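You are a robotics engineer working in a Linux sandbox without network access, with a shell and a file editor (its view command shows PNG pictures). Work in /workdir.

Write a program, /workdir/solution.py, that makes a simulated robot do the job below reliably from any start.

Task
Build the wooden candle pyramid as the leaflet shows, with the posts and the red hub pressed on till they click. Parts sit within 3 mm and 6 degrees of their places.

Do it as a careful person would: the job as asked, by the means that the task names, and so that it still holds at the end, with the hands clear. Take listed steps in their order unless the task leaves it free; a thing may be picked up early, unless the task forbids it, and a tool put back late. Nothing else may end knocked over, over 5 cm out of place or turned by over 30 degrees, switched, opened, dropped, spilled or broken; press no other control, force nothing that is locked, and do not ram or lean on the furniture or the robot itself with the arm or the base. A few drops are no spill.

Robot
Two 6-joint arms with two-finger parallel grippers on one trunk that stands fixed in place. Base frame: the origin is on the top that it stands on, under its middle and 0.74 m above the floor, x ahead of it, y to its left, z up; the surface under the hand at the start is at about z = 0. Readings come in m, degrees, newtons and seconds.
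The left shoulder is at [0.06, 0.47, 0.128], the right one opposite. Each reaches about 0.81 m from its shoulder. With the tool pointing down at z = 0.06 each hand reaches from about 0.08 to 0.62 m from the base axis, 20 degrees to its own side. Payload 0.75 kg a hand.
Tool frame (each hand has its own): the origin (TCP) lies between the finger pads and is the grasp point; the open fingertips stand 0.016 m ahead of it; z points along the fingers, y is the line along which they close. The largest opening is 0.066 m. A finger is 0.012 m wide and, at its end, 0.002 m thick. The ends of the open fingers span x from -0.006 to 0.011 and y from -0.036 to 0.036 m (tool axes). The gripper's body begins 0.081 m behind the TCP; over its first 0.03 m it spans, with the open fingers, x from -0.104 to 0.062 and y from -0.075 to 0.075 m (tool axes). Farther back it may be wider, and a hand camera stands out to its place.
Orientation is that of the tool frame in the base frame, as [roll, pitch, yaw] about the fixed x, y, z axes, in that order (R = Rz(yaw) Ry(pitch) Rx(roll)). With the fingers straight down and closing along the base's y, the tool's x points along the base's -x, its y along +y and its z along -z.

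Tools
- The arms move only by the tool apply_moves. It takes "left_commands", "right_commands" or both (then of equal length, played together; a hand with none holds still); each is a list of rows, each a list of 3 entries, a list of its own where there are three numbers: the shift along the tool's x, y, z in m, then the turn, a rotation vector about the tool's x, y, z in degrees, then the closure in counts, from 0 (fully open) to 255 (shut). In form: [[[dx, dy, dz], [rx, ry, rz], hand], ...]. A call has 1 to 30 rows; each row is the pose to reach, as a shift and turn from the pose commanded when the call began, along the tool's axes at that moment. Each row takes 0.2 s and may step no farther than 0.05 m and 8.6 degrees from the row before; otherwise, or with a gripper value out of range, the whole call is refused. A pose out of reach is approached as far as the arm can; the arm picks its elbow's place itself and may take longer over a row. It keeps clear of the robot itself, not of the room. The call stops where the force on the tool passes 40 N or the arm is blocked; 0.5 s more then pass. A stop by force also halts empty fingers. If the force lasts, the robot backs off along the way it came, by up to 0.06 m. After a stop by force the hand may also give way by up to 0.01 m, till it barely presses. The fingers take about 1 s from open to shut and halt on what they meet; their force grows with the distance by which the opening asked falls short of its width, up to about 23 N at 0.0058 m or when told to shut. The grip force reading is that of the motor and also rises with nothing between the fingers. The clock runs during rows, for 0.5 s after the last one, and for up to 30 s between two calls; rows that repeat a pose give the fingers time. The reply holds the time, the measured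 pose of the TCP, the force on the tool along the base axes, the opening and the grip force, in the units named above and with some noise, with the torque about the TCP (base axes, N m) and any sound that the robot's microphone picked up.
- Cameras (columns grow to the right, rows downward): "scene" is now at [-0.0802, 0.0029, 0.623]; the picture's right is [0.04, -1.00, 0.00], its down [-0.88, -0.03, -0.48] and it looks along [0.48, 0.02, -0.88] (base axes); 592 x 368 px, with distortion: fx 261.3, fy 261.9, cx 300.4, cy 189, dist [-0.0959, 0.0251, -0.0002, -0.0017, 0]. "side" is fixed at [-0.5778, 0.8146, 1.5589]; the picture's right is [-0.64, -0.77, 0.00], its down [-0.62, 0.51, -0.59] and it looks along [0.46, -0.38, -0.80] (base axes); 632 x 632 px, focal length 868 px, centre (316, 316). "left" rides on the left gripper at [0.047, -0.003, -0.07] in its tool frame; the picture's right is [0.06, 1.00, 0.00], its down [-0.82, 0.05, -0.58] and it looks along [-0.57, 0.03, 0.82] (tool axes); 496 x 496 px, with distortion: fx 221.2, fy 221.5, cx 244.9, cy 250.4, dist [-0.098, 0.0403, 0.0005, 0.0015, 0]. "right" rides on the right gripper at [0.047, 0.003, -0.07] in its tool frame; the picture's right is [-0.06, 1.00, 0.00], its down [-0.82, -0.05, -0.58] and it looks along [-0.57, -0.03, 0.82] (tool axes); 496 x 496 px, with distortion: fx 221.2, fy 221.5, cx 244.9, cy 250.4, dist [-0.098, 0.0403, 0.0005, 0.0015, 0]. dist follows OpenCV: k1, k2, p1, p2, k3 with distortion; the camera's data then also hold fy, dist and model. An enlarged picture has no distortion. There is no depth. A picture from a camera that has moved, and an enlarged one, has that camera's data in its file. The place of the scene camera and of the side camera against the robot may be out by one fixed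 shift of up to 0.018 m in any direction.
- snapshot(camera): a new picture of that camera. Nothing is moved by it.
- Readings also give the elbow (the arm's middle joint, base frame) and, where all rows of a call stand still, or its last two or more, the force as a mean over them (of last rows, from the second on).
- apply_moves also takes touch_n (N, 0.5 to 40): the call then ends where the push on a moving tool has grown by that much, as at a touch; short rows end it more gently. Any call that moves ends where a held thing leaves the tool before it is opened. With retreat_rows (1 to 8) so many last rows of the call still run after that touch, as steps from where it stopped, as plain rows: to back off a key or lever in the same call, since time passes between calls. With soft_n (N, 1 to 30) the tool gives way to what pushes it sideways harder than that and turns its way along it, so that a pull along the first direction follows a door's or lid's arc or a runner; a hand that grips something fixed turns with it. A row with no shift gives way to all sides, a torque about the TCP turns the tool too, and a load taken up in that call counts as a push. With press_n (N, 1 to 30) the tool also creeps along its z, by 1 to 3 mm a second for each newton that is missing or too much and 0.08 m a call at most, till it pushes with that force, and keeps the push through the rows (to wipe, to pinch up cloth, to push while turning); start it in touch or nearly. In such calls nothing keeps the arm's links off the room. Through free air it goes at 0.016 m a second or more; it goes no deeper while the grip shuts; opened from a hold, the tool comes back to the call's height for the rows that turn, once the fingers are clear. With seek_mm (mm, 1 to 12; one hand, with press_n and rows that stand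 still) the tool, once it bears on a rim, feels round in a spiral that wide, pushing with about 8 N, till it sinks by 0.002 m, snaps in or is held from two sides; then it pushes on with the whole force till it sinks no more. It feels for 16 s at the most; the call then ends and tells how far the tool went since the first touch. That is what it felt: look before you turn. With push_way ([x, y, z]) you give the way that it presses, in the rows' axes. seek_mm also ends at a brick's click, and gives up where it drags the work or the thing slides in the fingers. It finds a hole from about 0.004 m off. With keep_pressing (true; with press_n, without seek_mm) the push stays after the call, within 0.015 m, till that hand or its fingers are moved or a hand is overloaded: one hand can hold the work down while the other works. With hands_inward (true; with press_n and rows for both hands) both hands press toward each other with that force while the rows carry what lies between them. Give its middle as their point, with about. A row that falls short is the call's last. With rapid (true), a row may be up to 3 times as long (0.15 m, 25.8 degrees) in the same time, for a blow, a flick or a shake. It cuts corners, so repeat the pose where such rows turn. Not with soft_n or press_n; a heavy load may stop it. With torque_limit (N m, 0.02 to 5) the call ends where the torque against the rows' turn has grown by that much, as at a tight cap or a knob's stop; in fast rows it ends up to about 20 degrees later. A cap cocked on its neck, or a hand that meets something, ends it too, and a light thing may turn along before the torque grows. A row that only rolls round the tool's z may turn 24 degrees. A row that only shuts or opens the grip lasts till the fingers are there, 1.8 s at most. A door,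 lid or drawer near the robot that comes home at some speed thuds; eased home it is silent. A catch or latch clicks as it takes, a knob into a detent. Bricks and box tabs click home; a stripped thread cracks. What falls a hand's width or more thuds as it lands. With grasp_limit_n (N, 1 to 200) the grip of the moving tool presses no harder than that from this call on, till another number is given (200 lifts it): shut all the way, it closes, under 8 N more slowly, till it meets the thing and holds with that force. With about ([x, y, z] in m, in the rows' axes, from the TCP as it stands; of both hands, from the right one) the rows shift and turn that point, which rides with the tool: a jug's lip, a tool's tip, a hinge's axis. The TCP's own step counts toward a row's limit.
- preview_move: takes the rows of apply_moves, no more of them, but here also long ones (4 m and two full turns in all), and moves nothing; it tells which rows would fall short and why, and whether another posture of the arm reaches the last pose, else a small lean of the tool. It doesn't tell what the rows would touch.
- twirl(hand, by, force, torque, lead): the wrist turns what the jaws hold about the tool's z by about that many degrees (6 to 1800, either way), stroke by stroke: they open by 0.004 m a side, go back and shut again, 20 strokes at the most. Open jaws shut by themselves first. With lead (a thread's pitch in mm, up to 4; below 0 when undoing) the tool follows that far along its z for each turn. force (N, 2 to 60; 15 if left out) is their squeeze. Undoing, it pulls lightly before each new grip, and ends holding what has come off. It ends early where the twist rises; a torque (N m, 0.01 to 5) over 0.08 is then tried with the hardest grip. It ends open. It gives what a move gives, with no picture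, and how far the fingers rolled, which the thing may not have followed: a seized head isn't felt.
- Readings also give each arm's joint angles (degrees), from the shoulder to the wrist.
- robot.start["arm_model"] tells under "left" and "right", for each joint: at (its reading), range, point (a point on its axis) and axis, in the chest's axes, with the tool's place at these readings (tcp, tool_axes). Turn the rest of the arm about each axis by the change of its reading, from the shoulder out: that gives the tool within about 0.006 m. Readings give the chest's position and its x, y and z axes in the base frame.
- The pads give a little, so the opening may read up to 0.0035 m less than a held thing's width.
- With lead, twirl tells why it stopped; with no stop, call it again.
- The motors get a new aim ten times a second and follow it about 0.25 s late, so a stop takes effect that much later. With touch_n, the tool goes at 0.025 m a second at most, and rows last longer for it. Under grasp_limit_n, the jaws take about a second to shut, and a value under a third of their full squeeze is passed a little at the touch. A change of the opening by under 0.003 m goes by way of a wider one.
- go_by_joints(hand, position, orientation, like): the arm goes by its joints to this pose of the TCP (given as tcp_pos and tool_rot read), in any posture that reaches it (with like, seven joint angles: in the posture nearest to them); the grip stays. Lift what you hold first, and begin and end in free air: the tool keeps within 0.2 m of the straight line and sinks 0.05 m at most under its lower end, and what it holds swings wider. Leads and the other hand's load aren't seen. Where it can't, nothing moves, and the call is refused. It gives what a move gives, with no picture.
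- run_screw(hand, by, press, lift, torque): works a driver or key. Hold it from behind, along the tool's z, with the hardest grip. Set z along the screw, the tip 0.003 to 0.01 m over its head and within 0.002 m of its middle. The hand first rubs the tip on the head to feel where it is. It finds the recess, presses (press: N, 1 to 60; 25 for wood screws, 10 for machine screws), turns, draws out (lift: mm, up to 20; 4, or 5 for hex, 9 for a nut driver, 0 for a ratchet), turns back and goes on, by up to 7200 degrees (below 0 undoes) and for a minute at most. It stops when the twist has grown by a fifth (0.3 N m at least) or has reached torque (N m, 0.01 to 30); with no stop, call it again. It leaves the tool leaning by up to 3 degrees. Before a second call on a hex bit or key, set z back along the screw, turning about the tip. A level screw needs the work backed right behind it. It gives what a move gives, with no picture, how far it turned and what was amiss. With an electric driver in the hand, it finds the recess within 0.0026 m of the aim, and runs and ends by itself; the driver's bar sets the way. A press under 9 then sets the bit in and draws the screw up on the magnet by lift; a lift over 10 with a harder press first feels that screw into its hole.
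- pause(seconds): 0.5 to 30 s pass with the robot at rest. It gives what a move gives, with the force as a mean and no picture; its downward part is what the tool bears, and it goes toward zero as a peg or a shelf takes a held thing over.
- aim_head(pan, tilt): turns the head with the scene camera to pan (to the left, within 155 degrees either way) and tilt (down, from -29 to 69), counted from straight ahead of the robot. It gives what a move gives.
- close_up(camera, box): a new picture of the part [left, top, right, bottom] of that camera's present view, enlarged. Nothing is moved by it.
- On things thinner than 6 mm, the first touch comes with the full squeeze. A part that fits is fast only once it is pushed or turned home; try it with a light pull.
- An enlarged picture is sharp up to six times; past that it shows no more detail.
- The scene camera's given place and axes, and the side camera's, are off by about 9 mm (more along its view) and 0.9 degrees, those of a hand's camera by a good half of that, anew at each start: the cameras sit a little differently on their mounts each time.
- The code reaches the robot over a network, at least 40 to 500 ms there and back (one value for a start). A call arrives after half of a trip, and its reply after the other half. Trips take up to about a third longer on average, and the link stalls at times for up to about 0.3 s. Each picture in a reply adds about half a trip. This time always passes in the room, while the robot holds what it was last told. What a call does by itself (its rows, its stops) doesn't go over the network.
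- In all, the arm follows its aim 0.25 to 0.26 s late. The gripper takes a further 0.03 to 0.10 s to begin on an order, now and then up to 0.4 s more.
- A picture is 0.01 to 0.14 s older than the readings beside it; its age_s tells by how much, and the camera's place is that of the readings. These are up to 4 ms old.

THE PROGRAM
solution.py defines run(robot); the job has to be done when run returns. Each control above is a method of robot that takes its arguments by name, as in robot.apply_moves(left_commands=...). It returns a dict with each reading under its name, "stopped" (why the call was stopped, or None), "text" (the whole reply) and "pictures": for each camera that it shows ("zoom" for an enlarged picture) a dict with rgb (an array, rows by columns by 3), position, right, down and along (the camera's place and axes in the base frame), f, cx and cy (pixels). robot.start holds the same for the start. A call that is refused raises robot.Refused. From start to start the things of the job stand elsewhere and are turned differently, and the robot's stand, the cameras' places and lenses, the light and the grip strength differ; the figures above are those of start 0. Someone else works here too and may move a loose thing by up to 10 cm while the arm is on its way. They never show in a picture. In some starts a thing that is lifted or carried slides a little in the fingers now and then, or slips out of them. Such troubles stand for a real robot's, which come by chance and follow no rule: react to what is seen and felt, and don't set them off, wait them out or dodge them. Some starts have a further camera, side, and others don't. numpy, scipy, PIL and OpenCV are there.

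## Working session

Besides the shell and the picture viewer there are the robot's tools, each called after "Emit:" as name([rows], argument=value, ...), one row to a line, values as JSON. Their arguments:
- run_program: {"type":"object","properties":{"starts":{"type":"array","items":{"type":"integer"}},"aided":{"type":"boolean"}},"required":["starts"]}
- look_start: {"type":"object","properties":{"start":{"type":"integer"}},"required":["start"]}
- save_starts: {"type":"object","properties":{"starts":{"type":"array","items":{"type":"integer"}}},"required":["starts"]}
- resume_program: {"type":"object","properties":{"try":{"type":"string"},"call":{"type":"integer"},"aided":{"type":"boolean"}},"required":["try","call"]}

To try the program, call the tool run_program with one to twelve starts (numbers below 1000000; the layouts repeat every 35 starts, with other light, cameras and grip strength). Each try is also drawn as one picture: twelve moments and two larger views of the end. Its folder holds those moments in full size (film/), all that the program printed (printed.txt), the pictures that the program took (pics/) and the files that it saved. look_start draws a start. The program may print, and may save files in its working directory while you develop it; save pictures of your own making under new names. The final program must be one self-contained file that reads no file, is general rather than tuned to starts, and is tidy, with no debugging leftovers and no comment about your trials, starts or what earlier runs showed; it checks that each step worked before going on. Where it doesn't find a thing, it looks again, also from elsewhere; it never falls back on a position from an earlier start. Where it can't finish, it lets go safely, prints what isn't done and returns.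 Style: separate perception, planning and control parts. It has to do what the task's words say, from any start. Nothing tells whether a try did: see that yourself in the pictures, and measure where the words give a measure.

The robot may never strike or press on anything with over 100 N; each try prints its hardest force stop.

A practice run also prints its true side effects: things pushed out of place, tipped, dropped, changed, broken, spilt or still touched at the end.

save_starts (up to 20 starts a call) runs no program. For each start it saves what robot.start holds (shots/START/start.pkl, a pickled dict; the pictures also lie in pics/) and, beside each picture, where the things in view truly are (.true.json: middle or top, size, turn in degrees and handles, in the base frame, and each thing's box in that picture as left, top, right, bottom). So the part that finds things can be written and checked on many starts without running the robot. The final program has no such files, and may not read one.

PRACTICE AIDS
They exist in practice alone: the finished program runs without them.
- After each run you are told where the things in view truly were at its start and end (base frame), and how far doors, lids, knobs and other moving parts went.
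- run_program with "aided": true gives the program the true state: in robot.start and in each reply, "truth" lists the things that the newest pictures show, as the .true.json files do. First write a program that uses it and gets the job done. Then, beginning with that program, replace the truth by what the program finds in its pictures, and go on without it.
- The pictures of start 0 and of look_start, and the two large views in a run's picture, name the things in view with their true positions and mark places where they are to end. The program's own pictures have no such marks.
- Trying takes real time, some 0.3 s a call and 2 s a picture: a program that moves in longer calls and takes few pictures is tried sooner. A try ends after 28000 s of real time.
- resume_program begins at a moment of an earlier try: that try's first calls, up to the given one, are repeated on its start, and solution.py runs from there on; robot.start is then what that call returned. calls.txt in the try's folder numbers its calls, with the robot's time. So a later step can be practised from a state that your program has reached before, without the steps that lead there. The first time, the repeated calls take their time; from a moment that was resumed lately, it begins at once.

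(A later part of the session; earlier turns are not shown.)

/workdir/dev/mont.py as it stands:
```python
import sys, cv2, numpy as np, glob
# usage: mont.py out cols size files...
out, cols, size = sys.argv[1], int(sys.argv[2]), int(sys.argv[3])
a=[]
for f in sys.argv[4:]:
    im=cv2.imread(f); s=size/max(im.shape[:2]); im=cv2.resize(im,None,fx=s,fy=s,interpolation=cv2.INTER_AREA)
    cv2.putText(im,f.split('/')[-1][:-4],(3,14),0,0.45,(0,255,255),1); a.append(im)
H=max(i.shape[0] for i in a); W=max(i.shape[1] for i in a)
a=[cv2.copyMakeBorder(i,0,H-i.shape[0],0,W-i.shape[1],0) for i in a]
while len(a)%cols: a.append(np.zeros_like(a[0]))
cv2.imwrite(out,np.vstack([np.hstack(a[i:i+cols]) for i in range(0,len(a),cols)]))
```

```bash
cd /workdir; python dev/mont.py /tmp/m.png 4 390 runs/027_start12/fits/{058,060,061,062,073,077,080,081}.jpg; for s in 3 4 8; do echo "=== $s"; grep -n "turned\|SETBACK\|LEFT\|TRUTH\|FOUND\|FIT\|CRANK\|swing" runs/027_start$s/log.txt | sed -n '/FIT snowman/,$p' | cut -c1-170 | head -40; done
```

```text
=== 3
98:[96|151] ----- FIT snowman right [343.4 -94.7  26.8] yaw 105 tilt 0.1
102:[98|158]   turned turntable by 0.2
111:[107|175]   turned turntable by -8.1
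113:[107|175]   LEFT snowman seated [ 0.12 -1.98  1.12  0.66  1.46  0.  ]
114:[107|175]   TRUTH [340. -95.  52.] -159.0 0 believed [342.9 -94.9  27.5] yaw 100 tilt 0.8
123:[119|198] ----- FIT snowman right [302.4 -50.6  27.8] yaw 56 tilt 1.4
127:[121|205]   turned turntable by 4.3
136:[136|225]   turned turntable by 73.5
139:[136|225] !!!!! SETBACK the snowman did not stay where it was put
156:[175|281] ----- FIT snowman right [318.1 -31.3  27.5] yaw -151 tilt 0.4
160:[178|295]   turned turntable by 13.8
169:[196|324]   turned turntable by -78.9
172:[196|324] !!!!! SETBACK the snowman did not stay where it was put
278:[293|566]   swing gain 27 by 80
279:[293|566] ===== CRANK right
282:[295|571]   turned turntable by -2.4
286:[298|575]   turned turntable by 3.0
289:[300|580]   swing gain 19 by 90
291:[303|586]   turned turntable by 13.5
293:[303|586]   LEFT snowman seated [ 0.13 -2.02  0.68  0.74  0.97  0.  ]
294:[303|586]   TRUTH [309. -89.  52.] 152.0 0 believed [312.6 -87.6  27.6] yaw 47 tilt 1.2
362:[345|694] !!!!! SETBACK left hand out of reach, approached as far as the arm can
363:[346|694] !!!!! SETBACK left hand out of reach, approached as far as the arm can
364:[347|695] !!!!! SETBACK left hand out of reach, approached as far as the arm can
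365:[348|696] !!!!! SETBACK left hand out of reach, approached as far as the arm can
366:[349|697] !!!!! SETBACK left hand out of reach, approached as far as the arm can
367:[350|698] !!!!! SETBACK left hand out of reach, approached as far as the arm can
368:[351|699] !!!!! SETBACK left hand out of reach, approached as far as the arm can
369:[352|700] !!!!! SETBACK left hand out of reach, approached as far as the arm can
370:[353|700] !!!!! SETBACK left hand out of reach, approached as far as the arm can
371:[354|701] !!!!! SETBACK left hand out of reach, approached as far as the arm can
372:[355|702] !!!!! SETBACK left hand out of reach, approached as far as the arm can
373:[356|703] !!!!! SETBACK left hand out of reach, approached as far as the arm can
374:[357|704] !!!!! SETBACK left hand out of reach, approached as far as the arm can
375:[358|705] !!!!! SETBACK left hand out of reach, approached as far as the arm can
376:[359|706] !!!!! SETBACK left hand out of reach, approached as far as the arm can
377:[360|706] !!!!! SETBACK left hand out of reach, approached as far as the arm can
378:[361|707] !!!!! SETBACK left hand out of reach, approached as far as the arm can
379:[362|708] !!!!! SETBACK left hand out of reach, approached as far as the arm can
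380:[363|709] !!!!! SETBACK left hand out of reach, approached as far as the arm can
=== 4
93:[85|157] ----- FIT snowman right [255.3 -67.8  26.7] yaw -61 tilt 0.2
97:[88|167]   turned turntable by 0.1
106:[100|184]   turned turntable by 0.6
108:[100|184]   LEFT snowman seated [-0.1   0.16 -0.66 -0.55  0.13 -0.  ]
109:[100|184]   TRUTH [255. -69.  52.] 85.0 0 believed [255.8 -67.8  26.2] yaw -61 tilt 0.8
121:[113|210] ----- FIT snowman right [314.4 -68.6  26.4] yaw 134 tilt 0.2
125:[116|220]   turned turntable by -0.6
134:[125|233]   turned turntable by -93.4
137:[125|233] !!!!! SETBACK the snowman did not stay where it was put
150:[162|292] ----- FIT snowman right [266.1 -78.9  26.5] yaw -80 tilt 0.8
154:[165|305]   turned turntable by -47.4
155:[165|305] !!!!! SETBACK the snowman or its seat has shifted
156:[166|307] ----- FIT snowman right [251.7 -55.4  26.5] yaw -127 tilt 0.2
160:[168|311]   turned turntable by -7.4
169:[180|328]   turned turntable by -1.4
171:[180|328]   LEFT snowman seated [-0.1   0.25 -0.6  -0.76 -0.06  0.  ]
172:[180|328]   TRUTH [251. -52.  52.] 144.0 0 believed [251.5 -51.2  25.8] yaw -128 tilt 0.8
176:[184|335]   FOUND snowman [197.9 -33.9  27.6] yaw 71 tilt 95.7
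191:[206|397]   LEFT snowman loose [ 91.6 201.2  -0.6] yaw -15 tilt 0.5
192:[206|397]   TRUTH [ 89. 200.  25.] 106.0 0 believed [ 91.6 201.2  -0.6] yaw -15 tilt 0.5
202:[219|427] ----- FIT snowman right [303.1 -81.6  26.4] yaw 60 tilt 0.1
206:[221|435]   turned turntable by -19.5
215:[230|459]   turned turntable by 1.6
225:[237|469] !!!!! SETBACK the snowman did not go home
227:[242|480]   turned turntable by -4.7
229:[242|480]   LEFT snowman seated [ 0.27  0.01 -0.11 -0.54 -0.03  0.  ]
230:[242|480]   TRUTH [293. -85.  52.] 62.0 0 believed [291.7 -84.5  26.5] yaw 57 tilt 1.3
239:[252|500] ----- FIT post right [360.1 -52.7  16.2] yaw 14 tilt 0.2
250:[264|518]   LEFT post seated [ 0.33  0.36 -0.09 -0.08  0.06  0.  ]
251:[264|518]   TRUTH [359. -53.  77.] -115.0 0 believed [360.2 -52.4  16.1] yaw 14 tilt 0.2
260:[275|538] ----- FIT post right [211.9 -50.3  15.7] yaw 44 tilt 0.2
271:[286|557]   LEFT post seated [ 0.24  0.06 -0.26 -0.2   0.03  0.  ]
272:[286|557]   TRUTH [211. -51.  77.] -53.0 0 believed [212.  -50.1  15.4] yaw 44 tilt 0.3
281:[296|573] ----- FIT candle right [ 284.2 -133.6   17.9] yaw -1 tilt 0.2
293:[307|591]   LEFT candle seated [-0.31  0.67 -0.06 -0.4   0.04 -0.  ]
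294:[307|591]   TRUTH [ 284. -134.   46.] -12.0 0 believed [ 283.9 -132.9   17.9] yaw -1 tilt 0.4
306:[320|613] ----- FIT candle right [287.   30.4  18. ] yaw 14 tilt 0.2
342:[357|670] !!!!! SETBACK the candle would not go in
344:[359|673] ----- FIT candle right [287.   30.4  18. ] yaw -61 tilt 0.2
372:[390|718]   LEFT candle seated [ 0.76  0.49 -0.83 -0.69  0.54 -0.  ]
=== 8
99:[89|147] ----- FIT snowman left [348.4  55.4  26.9] yaw -14 tilt 0.2
103:[91|154]   turned turntable by 0.6
112:[100|166]   turned turntable by 3.9
114:[100|166]   LEFT snowman seated [ 1.34 -0.38  0.57  2.17  0.6   0.  ]
115:[100|166]   TRUTH [349.  55.  52.] -27.0 0 believed [348.1  55.   26.9] yaw -13 tilt 0.6
124:[110|183] ----- FIT snowman left [307.2  12.4  27.6] yaw 2 tilt 1.7
128:[112|191]   turned turntable by -2.3
137:[123|206]   turned turntable by -81.4
140:[123|206] !!!!! SETBACK the snowman did not stay where it was put
229:[198|300] ----- FIT snowman right [319.2  -4.9  26.7] yaw -112 tilt 0.2
233:[201|309]   turned turntable by 69.2
234:[201|309] !!!!! SETBACK the snowman or its seat has shifted
235:[202|311] ----- FIT snowman right [357.9  -6.2  26.9] yaw -43 tilt 0.1
239:[204|317]   turned turntable by 12.9
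248:[219|337]   turned turntable by 25.0
251:[219|337] !!!!! SETBACK the snowman did not stay where it was put
343:[292|416]   FOUND snowman [384.9 -15.6  12.7] yaw -162 tilt 99.4
355:[298|437]   swing gain 0 by 0
356:[298|437]   swing gain 0 by 0
357:[298|437] !!!!! SETBACK no snowman can be brought to its place
458:[375|511]   FOUND snowman [308.4 -35.6  12.7] yaw -64 tilt 100.6
462:[377|532]   swing gain 0 by 0
463:[377|532]   swing gain 0 by 0
464:[377|532] !!!!! SETBACK no snowman can be brought to its place
563:[453|596]   FOUND snowman [312.  -33.4  12.8] yaw -76 tilt 100.3
565:[454|596]   FOUND snowman [398.4 -71.2  12.9] yaw 136 tilt 93.4
567:[455|618]   swing gain 0 by 0
568:[455|618]   swing gain 0 by 0
569:[455|618] !!!!! SETBACK no snowman can be brought to its place
```

View /tmp/m.png

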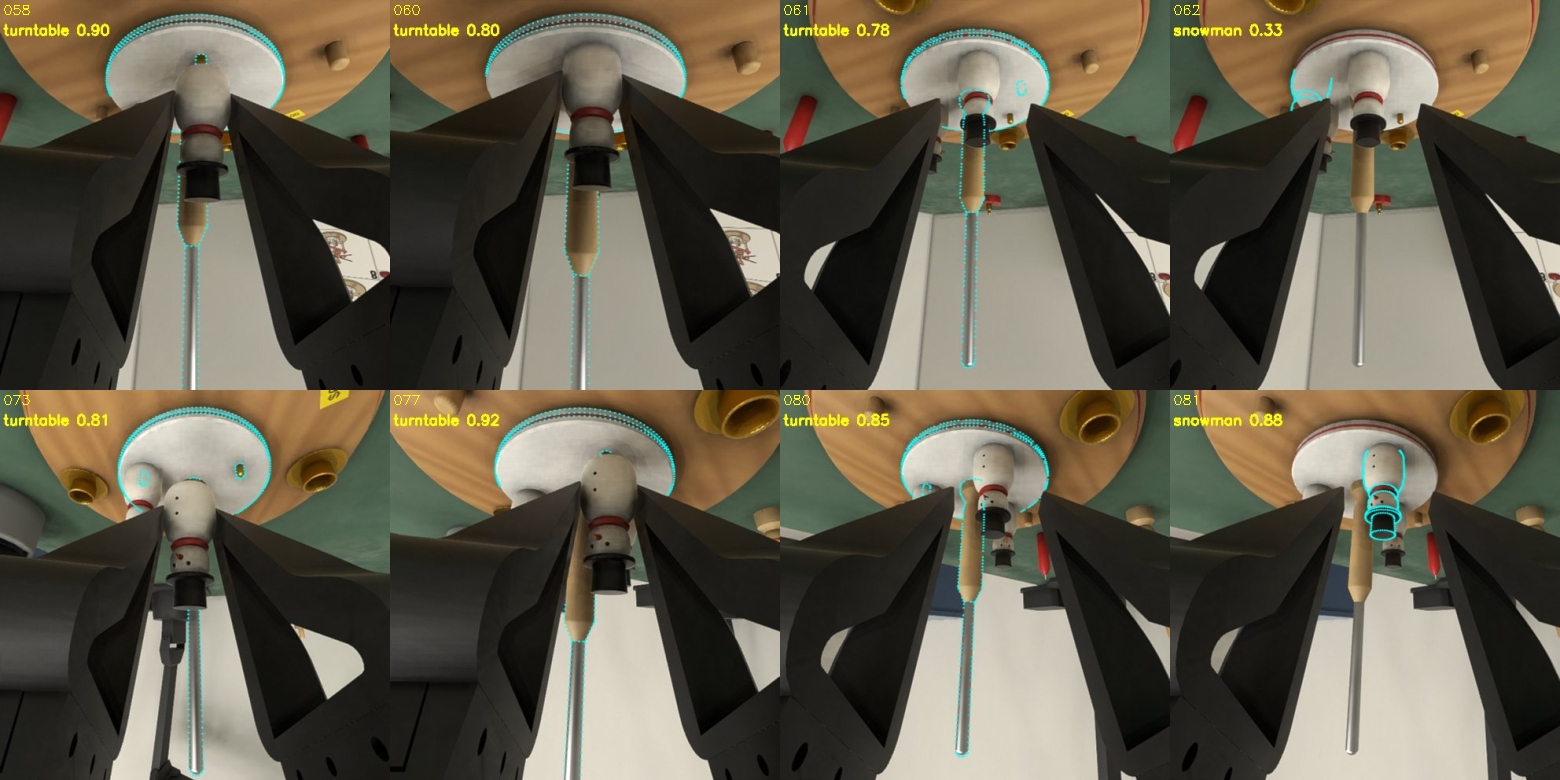

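```bash
cd /workdir; ls runs/027_start12 | head -20; ls runs/027_start12/pics | head -8; ls runs/027_start12/pics | wc -l; du -sh runs/027_start12 runs; sed -n '1,6p;126,136p' runs/027_start12/calls.txt | cut -c1-400; cat runs/027_start12/pics/$(ls runs/027_start12/pics | grep json | sed -n 30p) | head -50 | tr -d '\n ' ; df -h /workdir | tail -1; cat src/b_solids.py
```

```text
calls.txt
film
film.png
fits
log.txt
pics
printed.txt
solution.py
000_left.json
000_left.png
000_right.json
000_right.png
000_scene.json
000_scene.png
000_side.json
000_side.png
448
72M	runs/027_start12
1.4G	runs
1 1.0 s go_by_joints
2 5.8 s apply_moves
3 6.9 s go_by_joints
4 11.2 s apply_moves
5 12.8 s aim_head
6 13.2 s close_up
126 269.3 s close_up
127 271.8 s apply_moves
128 273.2 s apply_moves
129 273.6 s close_up
130 275.6 s apply_moves
131 277.3 s apply_moves
132 279.4 s apply_moves
133 279.9 s close_up
134 281.6 s close_up
135 289.0 s apply_moves
136 290.1 s apply_moves
{"position":[0.2926,0.1577,0.2519],"right":[0.9177,-0.3942,-0.0485],"down":[-0.2061,-0.577,0.7903],"along":[-0.3396,-0.7153,-0.6108],"f":548.0,"cx":247.5,"cy":453.3,"age_s":0.043}/dev/vda        252G  3.6G   78G   5% /


# ======================================================================================
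# Solids: what a thing looks like from a given place
# ======================================================================================

TABLE, WOOD, RED, WHITE, BLACK, BRASS, STEEL, HOLE, BROWN, GRIPPER, PAPER = range(11)


class Solid:
    """A rigid shape of turned pieces and convex blocks, each surface with a material."""

    def __init__(self):
        self.bands = np.zeros((0, 7))
        self.blocks = []
        self.lines = np.zeros((0, 2, 3))
        self._bounds = None

    def turned(self, profile, material, at=(0, 0)):
        """Adds a piece turned about a vertical axis; a profile point is (r, z[, new material])."""
        for first, second in zip(profile, profile[1:]):
            material = first[2] if len(first) > 2 else material
            self.bands = np.vstack([self.bands, [*at, *first[:2], *second[:2], material]])
        return self

    def block(self, corners, material):
        corners = np.asarray(corners, float)
        hull = ConvexHull(corners)
        self.blocks.append((np.unique(hull.equations.round(5), axis=0), material, corners))
        for face, others in enumerate(hull.neighbors):
            for k, other in enumerate(others):
                if other > face and hull.equations[face, :3] @ hull.equations[other, :3] < 0.9995:
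                    self.lines = np.vstack([self.lines, [corners[np.delete(hull.simplices[face], k)]]])
        return self

    def slab(self, outline, low, high, material, frame=np.eye(4)):
        return self.block(carry(frame, [(*point, z) for point in outline for z in (low, high)]), material)

    def box(self, xs, ys, zs, material, frame=np.eye(4)):
        return self.block(carry(frame, list(itertools.product(xs, ys, zs))), material)

    def corners(self):
        """Points whose hull holds the solid."""
        ring = np.array([heading(angle) for angle in range(0, 360, 30)])
        rings = [ring * r + (x, y, z) for x, y, r0, z0, r1, z1, _ in self.bands for r, z in ((r0, z0), (r1, z1))]
        return np.vstack(rings + [corners for _, _, corners in self.blocks])

    def bounds(self):
        """Middle and radius of a ball that holds the solid."""
        if self._bounds is None:
            points = self.corners()
            middle = (points.min(0) + points.max(0)) / 2
            self._bounds = middle, np.linalg.norm(points - middle, axis=1).max() + 1
        return self._bounds

    def cloud(self, spacing):
        """Points all over the surface."""
        points = [corners for _, _, corners in self.blocks]
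        for start, end in self.lines:
            points.append(np.linspace(start, end, int(norm(end - start) / spacing) + 2)[1:-1])
        for planes, _, corners in self.blocks:
            inner = grid(*(np.arange(low + spacing / 2, high, spacing) for low, high in zip(corners.min(0), corners.max(0))))
            depth = inner @ planes[:, :3].T + planes[:, 3]
            skin = inner - planes[depth.argmax(1), :3] * depth.max(1)[:, None]
            points.append(skin[(depth.max(1) < 0) & (depth.max(1) > -spacing)])
        for x, y, r0, z0, r1, z1, _ in self.bands:
            for r, z in np.linspace((r0, z0), (r1, z1), int(np.hypot(r1 - r0, z1 - z0) / spacing) + 2)[1:]:
                angle = np.linspace(0, 2 * np.pi, int(2 * np.pi * r / spacing) + 4, endpoint=False)
                points.append(np.c_[x + r * np.cos(angle), y + r * np.sin(angle), np.full_like(angle, z)])
        return np.vstack(points)

    def distance(self, points):
        """How far at least each point lies outside the solid."""
        flat = points.reshape(-1, 3).T
        result = np.full(flat.shape[1], np.inf)
        if len(self.bands):
            x, y, r0, z0, r1, z1, _ = self.bands[self.bands[:, 3] != self.bands[:, 5]].T[..., None]
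            out = np.sqrt((flat[0] - x) ** 2 + (flat[1] - y) ** 2) - np.maximum(r0, r1)
            up = np.abs(flat[2] - (z0 + z1) / 2) - np.abs(z1 - z0) / 2
            apart = np.sqrt(np.maximum(out, 0) ** 2 + np.maximum(up, 0) ** 2) + np.minimum(np.maximum(out, up), 0)
            result = apart.min(0, initial=np.inf)
        for planes, _, _ in self.blocks:
            result = np.minimum(result, (planes[:, :3] @ flat + planes[:, 3:]).max(0))
        return result.reshape(points.shape[:-1])

    def cast(self, origin, rays):
        """Distance, material and normal of the first surface on each ray."""
        count = len(rays)
        far, material, normal = np.full(count, np.inf), np.full(count, TABLE), np.zeros((count, 3))
        with np.errstate(all='ignore'):
            if len(self.bands):
                far, material, normal = self._cast_bands(origin, rays)
            for planes, stuff, _ in self.blocks:
                slope = rays @ planes[:, :3].T
                reach = -(planes[:, :3] @ origin + planes[:, 3]) / slope
                entering = np.where(slope < 0, reach, -np.inf)
                face, enter = entering.argmax(1), entering.max(1)
                hit = (enter < np.where(slope >= 0, reach, np.inf).min(1)) & (enter > 0) & (enter < far)
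                far[hit], material[hit], normal[hit] = enter[hit], stuff, planes[face[hit], :3]
        return far, material, normal

    def _cast_bands(self, origin, rays):
        x, y, r0, z0, r1, z1, stuff = self.bands.T
        flat = np.abs(z1 - z0) < 1e-6
        ox, oy, oz = origin[0] - x, origin[1] - y, origin[2] - z0
        dx, dy, dz = rays[:, :1], rays[:, 1:2], rays[:, 2:]
        taper = np.where(flat, 0, (r1 - r0) / (z1 - z0))
        radius = r0 + taper * oz
        a = dx * dx + dy * dy - (taper * dz) ** 2
        b = ox * dx + oy * dy - radius * taper * dz
        root = np.sqrt(b * b - a * (ox * ox + oy * oy - radius ** 2))
        level = -oz / dz
        off = np.hypot(ox + level * dx, oy + level * dy)
        best = np.where(flat & (level > 0) & ((off - r0) * (off - r1) <= 0), level, np.inf)
        for reach in ((-b - root) / a, (-b + root) / a):
            height = oz + reach * dz
            hit = ~flat & (reach > 0) & (height * (height - z1 + z0) <= 0) & (reach < best)
            best = np.where(hit, reach, best)
        band = best.argmin(1)
        far = best[np.arange(len(rays)), band]
        spot = origin + rays * np.where(np.isfinite(far), far, 0)[:, None]
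        outward = unit(spot[:, :2] - self.bands[band, :2])
        normal = unit(np.c_[outward * (z1 - z0)[band, None], (r0 - r1)[band]])
        return far, np.where(np.isfinite(far), stuff[band], TABLE).astype(int), normal

    def contours(self, eye, spacing):
        """Points and directions of all lines that may show as edges from the eye."""
        points, tangents, lines, rings = [], [], list(self.lines), set()
        for x, y, r0, z0, r1, z1, _ in self.bands:
            rings.update([(x, y, r0, z0), (x, y, r1, z1)])
            away = np.hypot(eye[0] - x, eye[1] - y)
            if abs(z1 - z0) > 1e-6:
                cosine = (r0 + (r1 - r0) * (eye[2] - z0) / (z1 - z0)) / max(away, 1e-6)
                for side in (-1, 1) if abs(cosine) < 1 else ():
                    angle = np.arctan2(eye[1] - y, eye[0] - x) + side * np.arccos(cosine)
                    c, s = np.cos(angle), np.sin(angle)
                    lines.append(np.array([[x + r0 * c, y + r0 * s, z0], [x + r1 * c, y + r1 * s, z1]]))
        for x, y, r, z in rings:
            if r > 0:
                angle = np.linspace(0, 2 * np.pi, max(8, int(2 * np.pi * r / spacing)), endpoint=False)
                c, s = np.cos(angle), np.sin(angle)
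                points.append(np.c_[x + r * c, y + r * s, np.full_like(c, z)])
                tangents.append(np.c_[-s, c, 0 * c])
        for start, end in lines:
            count = int(norm(end - start) / spacing + 0.6)
            if count:
                points.append(start + np.outer((np.arange(count) + 0.5) / count, end - start))
                tangents.append(np.tile(unit(end - start), (count, 1)))
        return np.vstack(points), np.vstack(tangents)
```

```bash
cd /workdir; f() { grep -v "presence" runs/027_start$1/log.txt | grep -n "" | awk -F: -v a="$2" -v b="$3" '{split($2,x,"|"); c=substr(x[1],2)+0; if (c>=a && c<=b) print}' | cut -d: -f2- | cut -c1-${4:-190}; }; declare -f f > dev/f.sh; grep -n "SETBACK" runs/027_start{1,2,7,10,17,6}/log.txt | cut -c1-170; echo; f 1 50 75
```

```text
runs/027_start1/log.txt:73:[61|124] !!!!! SETBACK the turntable or its seat has shifted
runs/027_start2/log.txt:147:[130|240] !!!!! SETBACK the snowman or its seat has shifted
runs/027_start2/log.txt:153:[133|245] !!!!! SETBACK the snowman or its seat has shifted
runs/027_start2/log.txt:516:[495|905] !!!!! SETBACK the hub is not where it was
runs/027_start2/log.txt:522:[498|909] !!!!! SETBACK the hub is not where it was
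runs/027_start2/log.txt:535:[508|927] !!!!! SETBACK the hub is not where it was
runs/027_start2/log.txt:541:[511|932] !!!!! SETBACK the hub is not where it was
runs/027_start7/log.txt:68:[55|86] !!!!! SETBACK the turntable is not where it was
runs/027_start7/log.txt:138:[118|200] !!!!! SETBACK the snowman did not go home
runs/027_start7/log.txt:439:[374|641] !!!!! SETBACK the crossbar would not go in
runs/027_start7/log.txt:504:[408|689] !!!!! SETBACK the crossbar would not go in
runs/027_start7/log.txt:573:[446|750] !!!!! SETBACK the crossbar would not go in
runs/027_start7/log.txt:638:[480|800] !!!!! SETBACK the crossbar would not go in
runs/027_start7/log.txt:719:[540|901] !!!!! SETBACK the crossbar would not go in
runs/027_start7/log.txt:910:[716|1206] !!!!! SETBACK stopped in row 1 (left hand): the held thing left the tool; the commanded pose is now the measured one
runs/027_start10/log.txt:180:[173|374] !!!!! SETBACK the snowman is not where it was
runs/027_start10/log.txt:280:[302|656] !!!!! SETBACK the snowman or its seat has shifted
runs/027_start10/log.txt:358:[358|816] !!!!! SETBACK no snowman can be brought to its place
runs/027_start17/log.txt:287:[296|501] !!!!! SETBACK the candle would not go in
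runs/027_start6/log.txt:266:[243|484] !!!!! SETBACK stopped in row 3 (left hand): the held thing left the tool; the commanded pose is now the measured one
runs/027_start6/log.txt:270:[249|497] !!!!! SETBACK left hand out of reach, approached as far as the arm can
runs/027_start6/log.txt:304:[283|556] !!!!! SETBACK no post can be brought to its place
runs/027_start6/log.txt:309:[287|564] !!!!! SETBACK no post can be brought to its place
runs/027_start6/log.txt:313:[290|564] !!!!! SETBACK no post can be brought to its place

[50|99] ===== PICK turntable right cost 3.1 grip 0 spare False at [ 443.9 -336.2    0. ] yaw 63 tilt 0.0 
[51|102] travel right to [ 423. -326.   93.] [ 35.   3. 118. -36.  49.  83.] room 25.0 13.9
[53|107]   fit 26 right turntable ok sup 0.94 n 260 sur 1.5 [-1.95  1.81 -1.01  0.18  0.14 -0.04]
[55|110]   fit 27 right turntable ok sup 0.94 n 259 sur 0.5 [-0.08 -0.05 -0.19  0.06  0.05  0.08]
[56|112]   grasp miss [-0.43 -0.26 -0.3  -0.15 -0.21  0.02] F [1.  1.4 1.9] gap 40.2 q [ 32.   9. 119. -42.  40.  84.]
[59|116]   fit 28 right turntable ok sup 0.95 n 259 sur 1.0 [-0.85 -0.28 -0.18  0.13 -0.09 -0.04]
[59|116]   in hand [ 1.15  0.11 -0.16  0.01 -0.04 -0.22] F [ 0.7 -0.3 -5.9] gap 11.8 q [ 32.   5. 117. -37.  45.  77.]
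[59|116] ----- FIT turntable right [ 299.  -104.3   19. ] yaw 179 tilt 0.1
[59|116] travel right to [ 299. -106.  112.] [ 48.   5. 112.  29.  43. -59.] room 25.0 25.0
[61|124]   fit 29 right turntable FAIL sup 0.09/0.16 n 257 sur 1.2 [-0.31 -8.28  0.83 -6.26  0.36 -0.13]
[61|124]   fit 30 right turntable ok sup 0.08/0.19/0.08/0.09/0.10/0.12/0.10/0.11/0.15/0.16/0.40/0.09/0.29/0.10/0.22/0.54/0.15/0.39 n 256 sur 4.2 [ -0.34 -15.51 -13.48 -15.44   0.38   1.45]
[61|124]   fit 31 right base ok sup 0.94 n 203 sur 2.1 [-0.65  0.58  1.42  0.07  0.23  0.03]
[61|124] !!!!! SETBACK the turntable or its seat has shifted
[63|135]   stroke 37.0  F [ 0.2  0.2 -4.8] gap 12.6 q [ 49.   4. 108.  24.  48. -58.]
[63|135] ----- FIT turntable right [ 299.5 -103.8   19. ] yaw 149 tilt 0.1
[63|135] travel right to [ 301. -102.  129.] [56.  9. 99.  1. 59. -3.] room 25.0 25.0
[65|138]   fit 32 right turntable ok sup 0.85 n 256 sur 3.2 [-0.01 -0.1  -5.21  1.84  0.05 -2.56]
[65|138]   fit 33 right base ok sup 0.91 n 205 sur 1.2 [-0.05  0.41  0.65  0.1   0.03  0.  ]
[67|140]   fit 34 right turntable ok sup 0.90 n 256 sur 0.9 [-0.01 -0.   -0.49  0.36 -0.   -0.45]
[67|140]   fit 35 right base ok sup 0.92 n 205 sur 0.7 [-0.15  0.05  0.27 -0.    0.05  0.02]
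[67|140]   lined up in 1 [ 0.9  -0.07 -0.48 -0.12  0.27  0.  ]
[68|143]   stroke -10.0 [-0.77  0.73  4.81 -0.07  0.44  0.  ] F [-0.3  0.2  1.4] gap 12.6 q [ 57.   9. 104.  -0.  50.  -6.]
[69|145]   stroke -6.8 [0.16 0.85 1.02 0.03 0.35 0.  ] F [-0.2  0.4  7.1] gap 12.6 q [ 57.  10. 104.  -0.  49.  -6.]
[70|146]   stroke -3.0 [ 2.86  0.57  0.76 -0.02 -0.25 -0.  ] F [ 0.2  1.  10. ] gap 12.6 q [ 57.  10. 104.  -0.  48.  -6.]
[71|146]   fit 36 right turntable ok sup 0.33/0.89 n 257 sur 0.6 [ 0.01  3.61 -0.24  3.25 -0.   -0.74]
[71|146]   fit 37 right base ok sup 0.93 n 203 sur 1.1 [-0.36  0.09  0.09  0.02  0.1  -0.  ]
[75|153]   fit 38 right turntable ok sup 0.91 n 252 sur 0.4 [-0.59  0.18  0.03  0.01 -0.15 -0.16]
[75|153]   LEFT turntable seated [-0.53  0.16  0.03  0.01 -0.16  0.  ]
[75|153]   TRUTH [ 302. -104.   95.] -94.0 0 believed [ 300.1 -103.9   19.1] yaw 146 tilt 0.3
```

```bash
cd /workdir; . dev/f.sh; f 2 478 520 170; echo; f 17 255 320 150 | grep -v " ok sup"
```

```text
[478|866]   fit 218 scene base ok sup 0.91 n 240 sur 0.6 [-0.02  0.1   0.04 -0.04 -0.    0.01]
[479|866]   fit 219 scene candle ok sup 0.93 n 118 sur 0.4 [ 0.01 -0.08 -0.02  0.01  0.08  0.  ]
[481|866]   fit 220 scene vane ok sup 0.86 n 224 sur 0.6 [ 0.21 -1.67 -0.77 -2.13 -1.39  0.52]
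[481|866]   FOUND vane [88.5 74.2 13.1] yaw -86 tilt 34.4
[481|866] ===== PICK vane right cost 9.9 grip 3 spare False at [88.5 74.2 13.1] yaw -86 tilt 34.4 
[481|866] travel right to [118.  30.  50.] [ 68.  25. 112.  90.  43. -86.] room 25.0 2.2
[485|886]   fit 221 right vane ok sup 0.95 n 237 sur 1.8 [-0.89  1.23 -0.25  0.43 -0.37 -0.36]
[487|888]   fit 222 right vane ok sup 0.90 n 248 sur 0.8 [-0.2   0.14  0.04  0.08 -0.04  0.  ]
[489|892]   grasp miss [ 0.48 -0.38  0.43  0.02  0.07 -0.31] F [-1.3 -4.2  2.5] gap 21.9 q [ 72.  31. 106.  93.  40. -92.]
[492|896]   fit 223 right vane ok sup 0.83 n 161 sur 0.9 [-0.43  0.77  0.68  0.31  0.34 -0.11]
[492|896]   in hand [-1.42  0.15  1.03 -0.16 -0.09 -0.23] F [ 0.4 -0.2 -4. ] gap 7.8 q [ 72.  26. 105.  87.  40. -84.]
[492|896] ----- FIT vane right [323.4 -14.  176.3] yaw -141 tilt 0.3
[492|896] travel right to [317. -19. 232.] [ 67.   8.  87. -23.  50.  38.] room 8.0 12.4
[495|905]   fit 224 right vane ok sup 0.92 n 143 sur 0.5 [ 0.13  0.06 -0.14 -0.1  -0.09  0.02]
[495|905]   fit 225 right hub FAIL sup 0.00/0.00 n 0 sur 0.0 [0. 0. 0. 0. 0. 0.]
[495|905]   turned hub by 0.0
[495|905] !!!!! SETBACK the hub is not where it was
[496|908] ----- FIT vane right [323.4 -14.  176.3] yaw -141 tilt 0.3
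[496|908] travel right to [317. -19. 233.] [ 67.   8.  87. -23.  50.  38.] room 11.2 12.4
[498|909]   fit 226 right vane ok sup 0.92 n 145 sur 0.2 [ 0.02  0.02 -0.03 -0.04 -0.02  0.01]
[498|909]   fit 227 right hub FAIL sup 0.00/0.00 n 0 sur 0.0 [0. 0. 0. 0. 0. 0.]
[498|909]   turned hub by 0.0
[498|909] !!!!! SETBACK the hub is not where it was
[500|912] travel right to [ 399. -422.  373.] [  8.  -8.  72.   0. 100.   0.] room 13.9 25.0
[502|918]   fit 228 scene base ok sup 0.92 n 239 sur 0.5 [-0.02  0.08  0.03 -0.04  0.    0.01]
[503|918]   fit 229 scene candle ok sup 0.92 n 118 sur 0.2 [-0.   -0.04 -0.03 -0.    0.04  0.  ]
[504|918]   fit 230 scene vane ok sup 0.85 n 210 sur 1.8 [-0.28  0.41  0.21 -0.01 -0.14  0.05]
[505|918]   fit 231 scene vane ok sup 0.85 n 221 sur 1.2 [-0.2  -0.11  0.12 -0.11 -0.16 -0.06]
[506|918]   fit 232 scene vane ok sup 0.92 n 156 sur 1.1 [-0.13 -0.1   0.32  0.22  0.16  0.34]
[506|918] ----- FIT vane right [323.3 -14.  176.3] yaw -141 tilt 0.3
[506|918] travel right to [317. -19. 233.] [ 67.   8.  87. -23.  50.  38.] room 25.0 12.4
[508|927]   fit 233 right vane ok sup 0.92 n 143 sur 0.1 [-0.   -0.   -0.01 -0.06  0.    0.  ]
[508|927]   fit 234 right hub FAIL sup 0.00/0.00 n 0 sur 0.0 [0. 0. 0. 0. 0. 0.]
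[508|927]   turned hub by 0.0
[508|927] !!!!! SETBACK the hub is not where it was
[509|930] ----- FIT vane right [323.3 -14.  176.3] yaw -141 tilt 0.3
[509|930] travel right to [317. -19. 233.] [ 67.   8.  87. -23.  50.  38.] room 12.2 12.4
[511|932]   fit 235 right vane ok sup 0.92 n 143 sur 0.1 [ 0.   -0.   -0.03 -0.03 -0.02  0.01]
[511|932]   fit 236 right hub FAIL sup 0.00/0.91 n 8 sur 0.1 [ 0.1  -0.21  0.47 -0.19 -0.08  0.  ]
[511|932]   turned hub by 1.5
[511|932] !!!!! SETBACK the hub is not where it was
[512|935] ----- SET DOWN vane [ 183.6 -284.4   13.6] yaw 3 tilt 32.8
[512|935] travel right to [ 194. -276.   62.] [  44.   24.  110.   14.  102. -131.] room 12.5 16.2
[515|947]   fit 237 right vane ok sup 0.99 n 163 sur 0.3 [ 0.06 -0.02  0.01 -0.02  0.05  0.04]
[517|951]   stroke -12.1  F [-0.2 -0.6  6.5] gap 7.9 q [  44.   29.  110.   13.   98. -138.]

[257|443]   lined up in 1 [-0.65  0.14  0.01 -0.23  0.29 -0.  ]
[258|445]   stroke -10.5 [ 3.73  0.13  7.74 -0.08 -0.44 -0.  ] F [0.2 3.6 4.9] gap 12.6 q [72. 19. 98.  1. 44. -1.]
[263|453]   lined up in 4 [ 1.   -0.42  0.12  0.1   0.02  0.  ]
[264|454]   stroke -10.6 [ 1.78  0.01 10.33  0.14 -0.88 -0.  ] F [ 0.2 -0.5 10.9] gap 12.7 q [ 72.  17. 100.   2.  42.  -2.]
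[269|461]   lined up in 4 [-0.64 -0.58  0.56 -0.17 -0.11 -0.  ]
[270|463]   stroke -11.1 [ 2.16 -0.33 10.28 -0.06 -0.81 -0.  ] F [-0.7 -1.4 11.2] gap 12.7 q [ 72.  14. 106.   2.  33.  -2.]
[274|469]   lined up in 3 [ 0.25 -0.61  0.97  0.07  0.05  0.  ]
[275|470]   stroke -11.5 [ 0.62  0.55 10.53  0.1  -0.75 -0.  ] F [-0.9 -2.7 10.7] gap 12.7 q [ 72.  12. 111.   4.  25.  -4.]
[279|476]   lined up in 3 [-0.   -0.28 -0.51 -0.02  0.14  0.  ]
[280|478]   stroke -10.0 [ 1.43 -0.66 10.36  0.16 -0.66 -0.  ] F [-0.6 -3.1 11.9] gap 12.5 q [ 72.  11. 115.   5.  18.  -4.]
[284|484]   lined up in 3 [0.23 0.68 0.12 0.16 0.08 0.  ]
[285|485]   stroke -10.6 [ 0.51  0.62 10.6   0.17 -0.81 -0.  ] F [-0.9 -3.  10.7] gap 12.4 q [ 72.  10. 118.   5.  12.  -3.]
[289|490]   lined up in 3 [-0.2  -0.65  1.66 -0.25 -0.2  -0.  ]
[290|492]   stroke -12.2 [ 4.2   0.27 10.57 -0.23 -1.2  -0.01] F [-1.9 -2.9 11.4] gap 12.4 q [ 72.  11. 117.   4.  11.  -3.]
[295|499]   lined up in 4 [-0.45  0.38  0.05  0.03 -0.32 -0.  ]
[296|501]   stroke -10.6 [ 3.17 -0.04 10.83  0.12 -1.11 -0.  ] F [ 0.  -3.2 10.5] gap 12.4 q [ 72.  10. 121.   2.   3.   0.]
[296|501] !!!!! SETBACK the candle would not go in
[298|504]   stroke 35.0 [-1.93 -0.75 30.08  0.11  0.89  0.  ] F [ 0.2  1.3 -5.5] gap 12.4 q [ 72.   7. 120.   1.  10.   1.]
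[298|504] ----- FIT candle right [366.4  -7.5  18.6] yaw 121 tilt 0.4
[298|504] travel right to [371. -13.  97.] [  41.   45.   57.   44.   85. -102.] room 17.8 24.8
[303|515]   lined up in 1 [-0.38 -0.47 -0.36 -0.34 -0.27 -0.  ]
[304|517]   stroke -10.1 [ 0.42  0.67 10.98  0.02 -0.17 -0.  ] F [ 0.5 -2.1  8.6] gap 12.4 q [  41.   47.   58.   47.   83. -105.]
[309|524]   lined up in 4 [-0.36  0.07 -0.06  0.15 -0.07 -0.  ]
[310|525]   stroke -10.4 [-2.33  0.16 11.01  0.71  0.32  0.  ] F [-4.6 -6.6  9.5] gap 12.4 q [  40.   46.   59.   48.   83. -106.]
[313|529]   lined up in 2 [-0.13  0.07  0.5   0.1   0.19  0.  ]
[314|531]   stroke -11.0 [ 0.84  0.07 10.68  0.71  0.18  0.  ] F [3.6 0.  9.4] gap 12.4 q [  40.   47.   59.   48.   83. -105.]
[318|536]   lined up in 3 [-0.52 -0.3  -1.27  0.03 -0.1  -0.  ]
[319|537]   stroke -9.2 [-1.79  0.9  11.07  0.4   0.2   0.  ] F [-1.8 -3.6  9. ] gap 12.4 q [  40.   46.   60.   48.   82. -105.]
```

```bash
cd /workdir; . dev/f.sh; f 7 330 412 160 | grep -v "post ok\|turntable ok" | head -90
```

```text
[332|578]   fit 152 right candle ok sup 0.91 n 170 sur 0.4 [ 0.45  0.09 -0.68  0.17  0.41  0.  ]
[332|578]   LEFT candle seated [ 0.42  0.09 -0.66  0.17  0.41  0.  ]
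[332|578]   TRUTH [401.  29.  46.] -175.0 0 believed [401.5  32.5  17.4] yaw 135 tilt 0.7
[333|578] travel right to [ 399. -422.  373.] [  8.  -8.  72.   0. 100.   0.] room 20.7 25.0
[335|585]   fit 153 scene base ok sup 0.93 n 242 sur 0.3 [ 0.02 -0.    0.07  0.    0.03  0.01]
[336|585]   fit 154 scene candle ok sup 0.89 n 47 sur 0.8 [-0.22  0.06  0.12 -0.08 -0.72 -0.02]
[337|585]   fit 155 scene candle ok sup 0.89 n 94 sur 0.2 [ 0.03 -0.03 -0.04 -0.08 -0.    0.  ]
[337|585] ===== PICK crossbar left cost 3.4 grip 2 spare False at [451.7 531.   -0. ] yaw 166 tilt 0.0 
[337|585] travel left to [448. 532.  66.] [ 10.  11. 108.  -2.  56.  25.] room 25.0 25.0
[340|591]   fit 156 left crossbar ok sup 0.94 n 205 sur 0.9 [-0.56 -0.89 -0.02 -0.02  0.03 -0.21]
[342|592]   fit 157 left crossbar ok sup 0.96 n 189 sur 0.7 [-0.09 -0.14 -0.26  0.02  0.   -0.02]
[343|594]   grasp miss [ 0.96  0.25  1.47 -0.03 -0.21 -0.02] F [ 1.3 -0.6  3.3] gap 39.9 q [ 10.  16. 111.  -5.  48.  28.]
[346|598]   fit 158 left crossbar ok sup 1.00 n 168 sur 1.0 [-0.66  0.01 -1.02 -0.13 -0.04  0.05]
[346|598]   in hand [ 1.67  0.26  0.93  0.21 -0.24  0.02] F [ 1.2  0.6 -5.1] gap 21.4 q [ 10.  13. 108.  -4.  54.  27.]
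[346|598] ----- FIT crossbar left [319.6  32.1 120.9] yaw 90 tilt 0.2
[346|598] travel left to [320.  33. 218.] [-58.  29.  50.  -3.  96.  31.] room 25.0 25.0
[348|605]   fit 159 left crossbar ok sup 1.00 n 168 sur 0.5 [-0.27  0.   -0.23  0.04  0.04  0.02]
[348|605]   fit 160 left base ok sup 0.79 n 200 sur 0.5 [ 0.49  0.17 -0.1   0.03 -0.08 -0.  ]
[348|605]   fit 162 left post FAIL sup 0.00/0.00 n 0 sur 0.0 [0. 0. 0. 0. 0. 0.]
[348|605]   fit 163 left post FAIL sup 0.00/0.00 n 0 sur 0.0 [0. 0. 0. 0. 0. 0.]
[350|608]   fit 164 left crossbar ok sup 1.00 n 168 sur 0.3 [-0.12  0.01 -0.1   0.05  0.03 -0.  ]
[350|608]   fit 165 left base ok sup 0.84 n 204 sur 0.2 [-0.1  -0.03 -0.02 -0.01  0.04 -0.  ]
[350|608]   fit 167 left post FAIL sup 0.00/0.00 n 0 sur 0.0 [0. 0. 0. 0. 0. 0.]
[350|608]   fit 168 left post FAIL sup 0.00/0.00 n 0 sur 0.0 [0. 0. 0. 0. 0. 0.]
[350|608]   lined up in 1 [-0.82 -0.6  -2.76  0.12  0.2  -0.2 ]
[351|610]   stroke -7.7 [ 4.68  3.08 49.33 -0.07 -0.45 -0.24] F [  6.7 -10.5   4.6] gap 21.3 q [-58.  29.  56.  -5.  90.  34.]
[353|612]   fit 169 left crossbar ok sup 1.00 n 168 sur 0.3 [-0.09 -0.01 -0.09  0.02  0.02  0.01]
[353|612]   fit 170 left base ok sup 0.82 n 205 sur 0.4 [ 0.15 -0.04 -0.05 -0.01 -0.03 -0.01]
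[353|612]   fit 172 left post FAIL sup 0.00/0.00 n 0 sur 0.0 [0. 0. 0. 0. 0. 0.]
[353|612]   fit 173 left post FAIL sup 0.00/0.00 n 0 sur 0.0 [0. 0. 0. 0. 0. 0.]
[353|612]   lined up in 1 [ 0.72 -0.51  0.28  0.13  0.21 -0.26]
[354|614]   stroke -10.8 [ 4.18  3.76 49.29 -0.03 -0.72 -0.02] F [ 5.8 -9.8  7. ] gap 21.3 q [-58.  28.  56.  -5.  89.  34.]
[356|616]   fit 174 left crossbar ok sup 1.00 n 168 sur 0.1 [-0.07  0.01 -0.04  0.03  0.02  0.  ]
[356|616]   fit 175 left base ok sup 0.82 n 203 sur 0.2 [ 0.12  0.    0.01 -0.   -0.02  0.  ]
[356|616]   fit 177 left post FAIL sup 0.00/0.00 n 0 sur 0.0 [0. 0. 0. 0. 0. 0.]
[356|616]   fit 178 left post FAIL sup 0.00/0.00 n 0 sur 0.0 [0. 0. 0. 0. 0. 0.]
[356|616]   lined up in 1 [ 0.68 -0.14 -1.4   0.17 -0.17 -0.11]
[357|618]   stroke -9.1 [ 6.6   3.97 49.42 -0.06 -0.71 -0.11] F [ 6.3 -8.7  4.9] gap 21.3 q [-57.  29.  55.  -5.  90.  34.]
[359|619]   fit 179 left crossbar ok sup 1.00 n 168 sur 0.1 [-0.05  0.02 -0.02  0.03  0.02 -0.  ]
[359|619]   fit 180 left base ok sup 0.82 n 205 sur 0.2 [ 0.1   0.    0.   -0.   -0.01  0.  ]
[359|619]   fit 182 left post FAIL sup 0.00/0.00 n 0 sur 0.0 [0. 0. 0. 0. 0. 0.]
[359|619]   fit 183 left post FAIL sup 0.00/0.00 n 0 sur 0.0 [0. 0. 0. 0. 0. 0.]
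[359|619]   lined up in 1 [ 0.37 -0.63 -0.99  0.28  0.09 -0.18]
[360|622]   stroke -9.5 [ 3.72  4.6  49.22  0.02 -0.53 -0.22] F [  6.1 -10.6   5.4] gap 21.3 q [-57.  28.  56.  -5.  89.  34.]
[362|623]   fit 184 left crossbar ok sup 1.00 n 168 sur 0.1 [-0.04 -0.   -0.01  0.01  0.01  0.01]
[362|623]   fit 185 left base ok sup 0.83 n 205 sur 0.4 [ 0.01  0.18 -0.01  0.04  0.    0.  ]
[362|623]   fit 187 left post FAIL sup 0.00/0.00 n 0 sur 0.0 [0. 0. 0. 0. 0. 0.]
[362|623]   fit 188 left post FAIL sup 0.00/0.00 n 0 sur 0.0 [0. 0. 0. 0. 0. 0.]
[362|623]   lined up in 1 [ 0.01 -0.59  0.62  0.1   0.26 -0.02]
[363|626]   stroke -11.1 [ 3.91  2.08 49.2  -0.14 -0.36  0.07] F [ 6.1 -9.3  5.4] gap 21.3 q [-58.  29.  56.  -5.  90.  34.]
[365|627]   fit 189 left crossbar ok sup 1.00 n 168 sur 0.1 [-0.01 -0.01 -0.03  0.   -0.02  0.01]
[365|627]   fit 190 left base ok sup 0.83 n 204 sur 0.1 [ 0.04  0.    0.   -0.    0.    0.01]
[365|627]   fit 192 left post FAIL sup 0.00/0.00 n 0 sur 0.0 [0. 0. 0. 0. 0. 0.]
[365|627]   fit 193 left post FAIL sup 0.00/0.00 n 0 sur 0.0 [0. 0. 0. 0. 0. 0.]
[366|630]   lined up in 2 [ 0.54  0.63  0.4   0.03 -0.09  0.03]
[367|631]   stroke -10.9 [ 3.18  4.25 49.17  0.03 -0.81  0.1 ] F [ 6.9 -8.8  6.3] gap 21.3 q [-58.  28.  57.  -5.  89.  34.]
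[369|633]   fit 194 left crossbar ok sup 0.99 n 167 sur 0.0 [-0.02  0.   -0.01  0.01  0.01  0.01]
[369|633]   fit 195 left base ok sup 0.83 n 205 sur 0.1 [ 0.03  0.01 -0.02  0.    0.   -0.  ]
[369|633]   fit 197 left post FAIL sup 0.00/0.00 n 0 sur 0.0 [0. 0. 0. 0. 0. 0.]
[369|633]   fit 198 left post FAIL sup 0.00/0.00 n 0 sur 0.0 [0. 0. 0. 0. 0. 0.]
[369|633]   lined up in 1 [-0.66  0.57  0.6   0.14 -0.03 -0.11]
[370|636]   stroke -11.1 [ 4.78  5.48 49.28 -0.1  -0.62 -0.1 ] F [ 5.2 -7.4  3.2] gap 21.3 q [-57.  29.  56.  -5.  90.  34.]
[372|637]   fit 199 left crossbar ok sup 1.00 n 167 sur 0.1 [-0.02 -0.01 -0.01  0.    0.02  0.01]
[372|637]   fit 200 left base ok sup 0.81 n 202 sur 0.2 [ 0.06  0.08 -0.04  0.02 -0.    0.  ]
[372|637]   fit 202 left post FAIL sup 0.00/0.00 n 0 sur 0.0 [0. 0. 0. 0. 0. 0.]
[372|637]   fit 203 left post FAIL sup 0.00/0.00 n 0 sur 0.0 [0. 0. 0. 0. 0. 0.]
[373|640]   lined up in 2 [ 0.65 -0.34 -0.74  0.06  0.32 -0.05]
[374|641]   stroke -9.8 [ 6.66  2.03 49.33  0.03 -0.26 -0.07] F [  6.3 -10.4   5. ] gap 21.3 q [-58.  29.  54.  -5.  90.  34.]
[374|641] !!!!! SETBACK the crossbar would not go in
[376|644]   stroke 75.0 [  3.94   2.58 135.5   -0.02  -1.84   0.25] F [-6.5  8.9 -6.8] gap 21.3 q [-58.  36.  26.  -5. 111.  32.]
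[376|644] ----- FIT crossbar left [319.7  32.  120.9] yaw 90 tilt 0.2
[376|644] travel left to [320.  34. 218.] [-58.  29.  50.  -3.  96.  31.] room 25.0 25.0
[378|647]   fit 204 left crossbar ok sup 1.00 n 168 sur 0.1 [-0.03 -0.    0.01  0.01  0.    0.02]
[378|647]   fit 205 left base ok sup 0.80 n 203 sur 0.2 [ 0.13  0.06 -0.08  0.01 -0.01 -0.01]
[378|647]   fit 207 left post FAIL sup 0.00/0.00 n 0 sur 0.0 [0. 0. 0. 0. 0. 0.]
[378|647]   fit 208 left post FAIL sup 0.00/0.00 n 0 sur 0.0 [0. 0. 0. 0. 0. 0.]
[380|650]   fit 209 left crossbar ok sup 1.00 n 168 sur 0.1 [-0.02  0.   -0.01  0.01  0.01  0.01]
[380|650]   fit 210 left base ok sup 0.83 n 201 sur 0.1 [ 0.    0.03  0.03  0.01  0.   -0.01]
[380|650]   fit 212 left post FAIL sup 0.00/0.00 n 0 sur 0.0 [0. 0. 0. 0. 0. 0.]
[380|650]   fit 213 left post FAIL sup 0.00/0.00 n 0 sur 0.0 [0. 0. 0. 0. 0. 0.]
[382|654]   lined up in 3 [0.14 0.14 1.   0.02 0.04 0.09]
[383|655]   stroke -11.5 [ 3.2  -3.68 48.98  0.   -0.54  0.04] F [ 5.8 -9.3  6.3] gap 21.3 q [-58.  28.  57.  -5.  89.  33.]
[385|657]   fit 214 left crossbar ok sup 1.00 n 168 sur 0.1 [-0.02  0.01 -0.    0.01  0.01  0.01]
[385|657]   fit 215 left base ok sup 0.82 n 203 sur 0.6 [ 0.31  0.17 -0.02  0.03 -0.06 -0.01]
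[385|657]   fit 217 left post FAIL sup 0.00/0.00 n 0 sur 0.0 [0. 0. 0. 0. 0. 0.]
[385|657]   fit 218 left post FAIL sup 0.00/0.00 n 0 sur 0.0 [0. 0. 0. 0. 0. 0.]
[385|657]   lined up in 1 [ 0.05 -0.36 -0.64  0.25  0.04 -0.02]
[386|659]   stroke -9.9 [ 1.69 -3.72 49.19  0.03 -0.63  0.05] F [ 5.9 -9.7  4.7] gap 21.3 q [-58.  28.  57.  -5.  89.  33.]
[388|661]   fit 219 left crossbar ok sup 1.00 n 168 sur 0.2 [ 0.    0.03 -0.02  0.01 -0.02 -0.01]
[388|661]   fit 220 left base ok sup 0.82 n 200 sur 0.4 [-0.13 -0.14  0.   -0.04  0.03 -0.  ]
```

```bash
cd /workdir; . dev/f.sh; f 17 245 266 150 | grep "fit\|FIT\|PICK\|hand"; python dev/mont.py /tmp/m.png 4 390 runs/027_start2/fits/{225,236}.jpg runs/027_start7/fits/{161,164,166,171}.jpg $(f 17 257 257 | grep -o "fit [0-9]*" | awk '{printf "runs/027_start17/fits/%03d.jpg ", $2}')
```

```text
[246|426]   fit 107 right candle ok sup 0.87 n 230 sur 1.4 [-0.07 -0.46 -0.73 -0.04 -0.   -0.18]
[248|428]   fit 108 right candle ok sup 0.85 n 229 sur 1.0 [ 0.29  0.11 -0.4   0.01 -0.02 -0.14]
[253|434]   fit 109 right candle ok sup 0.96 n 150 sur 0.8 [ 1.15  0.89 -0.13  1.36 -0.85 -0.01]
[253|434]   in hand [ 0.35  0.53  0.41  0.8   1.72 -0.45] F [ 1.6  0.6 -5. ] gap 12.6 q [ 21.  16. 101.   0.  44.   3.]
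[253|434] ----- FIT candle right [203.7  -6.4  18.8] yaw 60 tilt 0.3
[255|441]   fit 110 right candle ok sup 0.94 n 140 sur 0.7 [ 0.22 -0.08 -0.22 -0.15  0.18  0.  ]
[255|441]   fit 111 right base ok sup 0.86 n 226 sur 0.6 [ 0.35 -0.15 -0.26 -0.09 -0.02 -0.02]
[257|443]   fit 112 right candle ok sup 0.80 n 140 sur 0.4 [ 0.09 -0.02 -0.16 -0.08  0.22  0.  ]
[257|443]   fit 113 right base ok sup 0.88 n 231 sur 0.6 [-0.01 -0.21 -0.01 -0.03  0.01 -0.01]
[260|446]   fit 114 right candle ok sup 0.67/0.76 n 150 sur 0.7 [-0.76 -0.7  -0.5  -1.54  2.97  0.01]
[260|446]   fit 115 right base ok sup 0.42/0.88 n 231 sur 0.4 [ 1.59 -1.12  0.08 -0.09  0.27  1.4 ]
[266|456]   fit 116 right candle ok sup 0.61/0.82 n 151 sur 1.0 [-2.92 -1.06  0.03 -2.1   5.86  0.  ]
[266|456]   fit 117 right base ok sup 0.87 n 233 sur 1.1 [ 0.32 -0.32 -0.03  0.02 -0.05 -0.  ]
```

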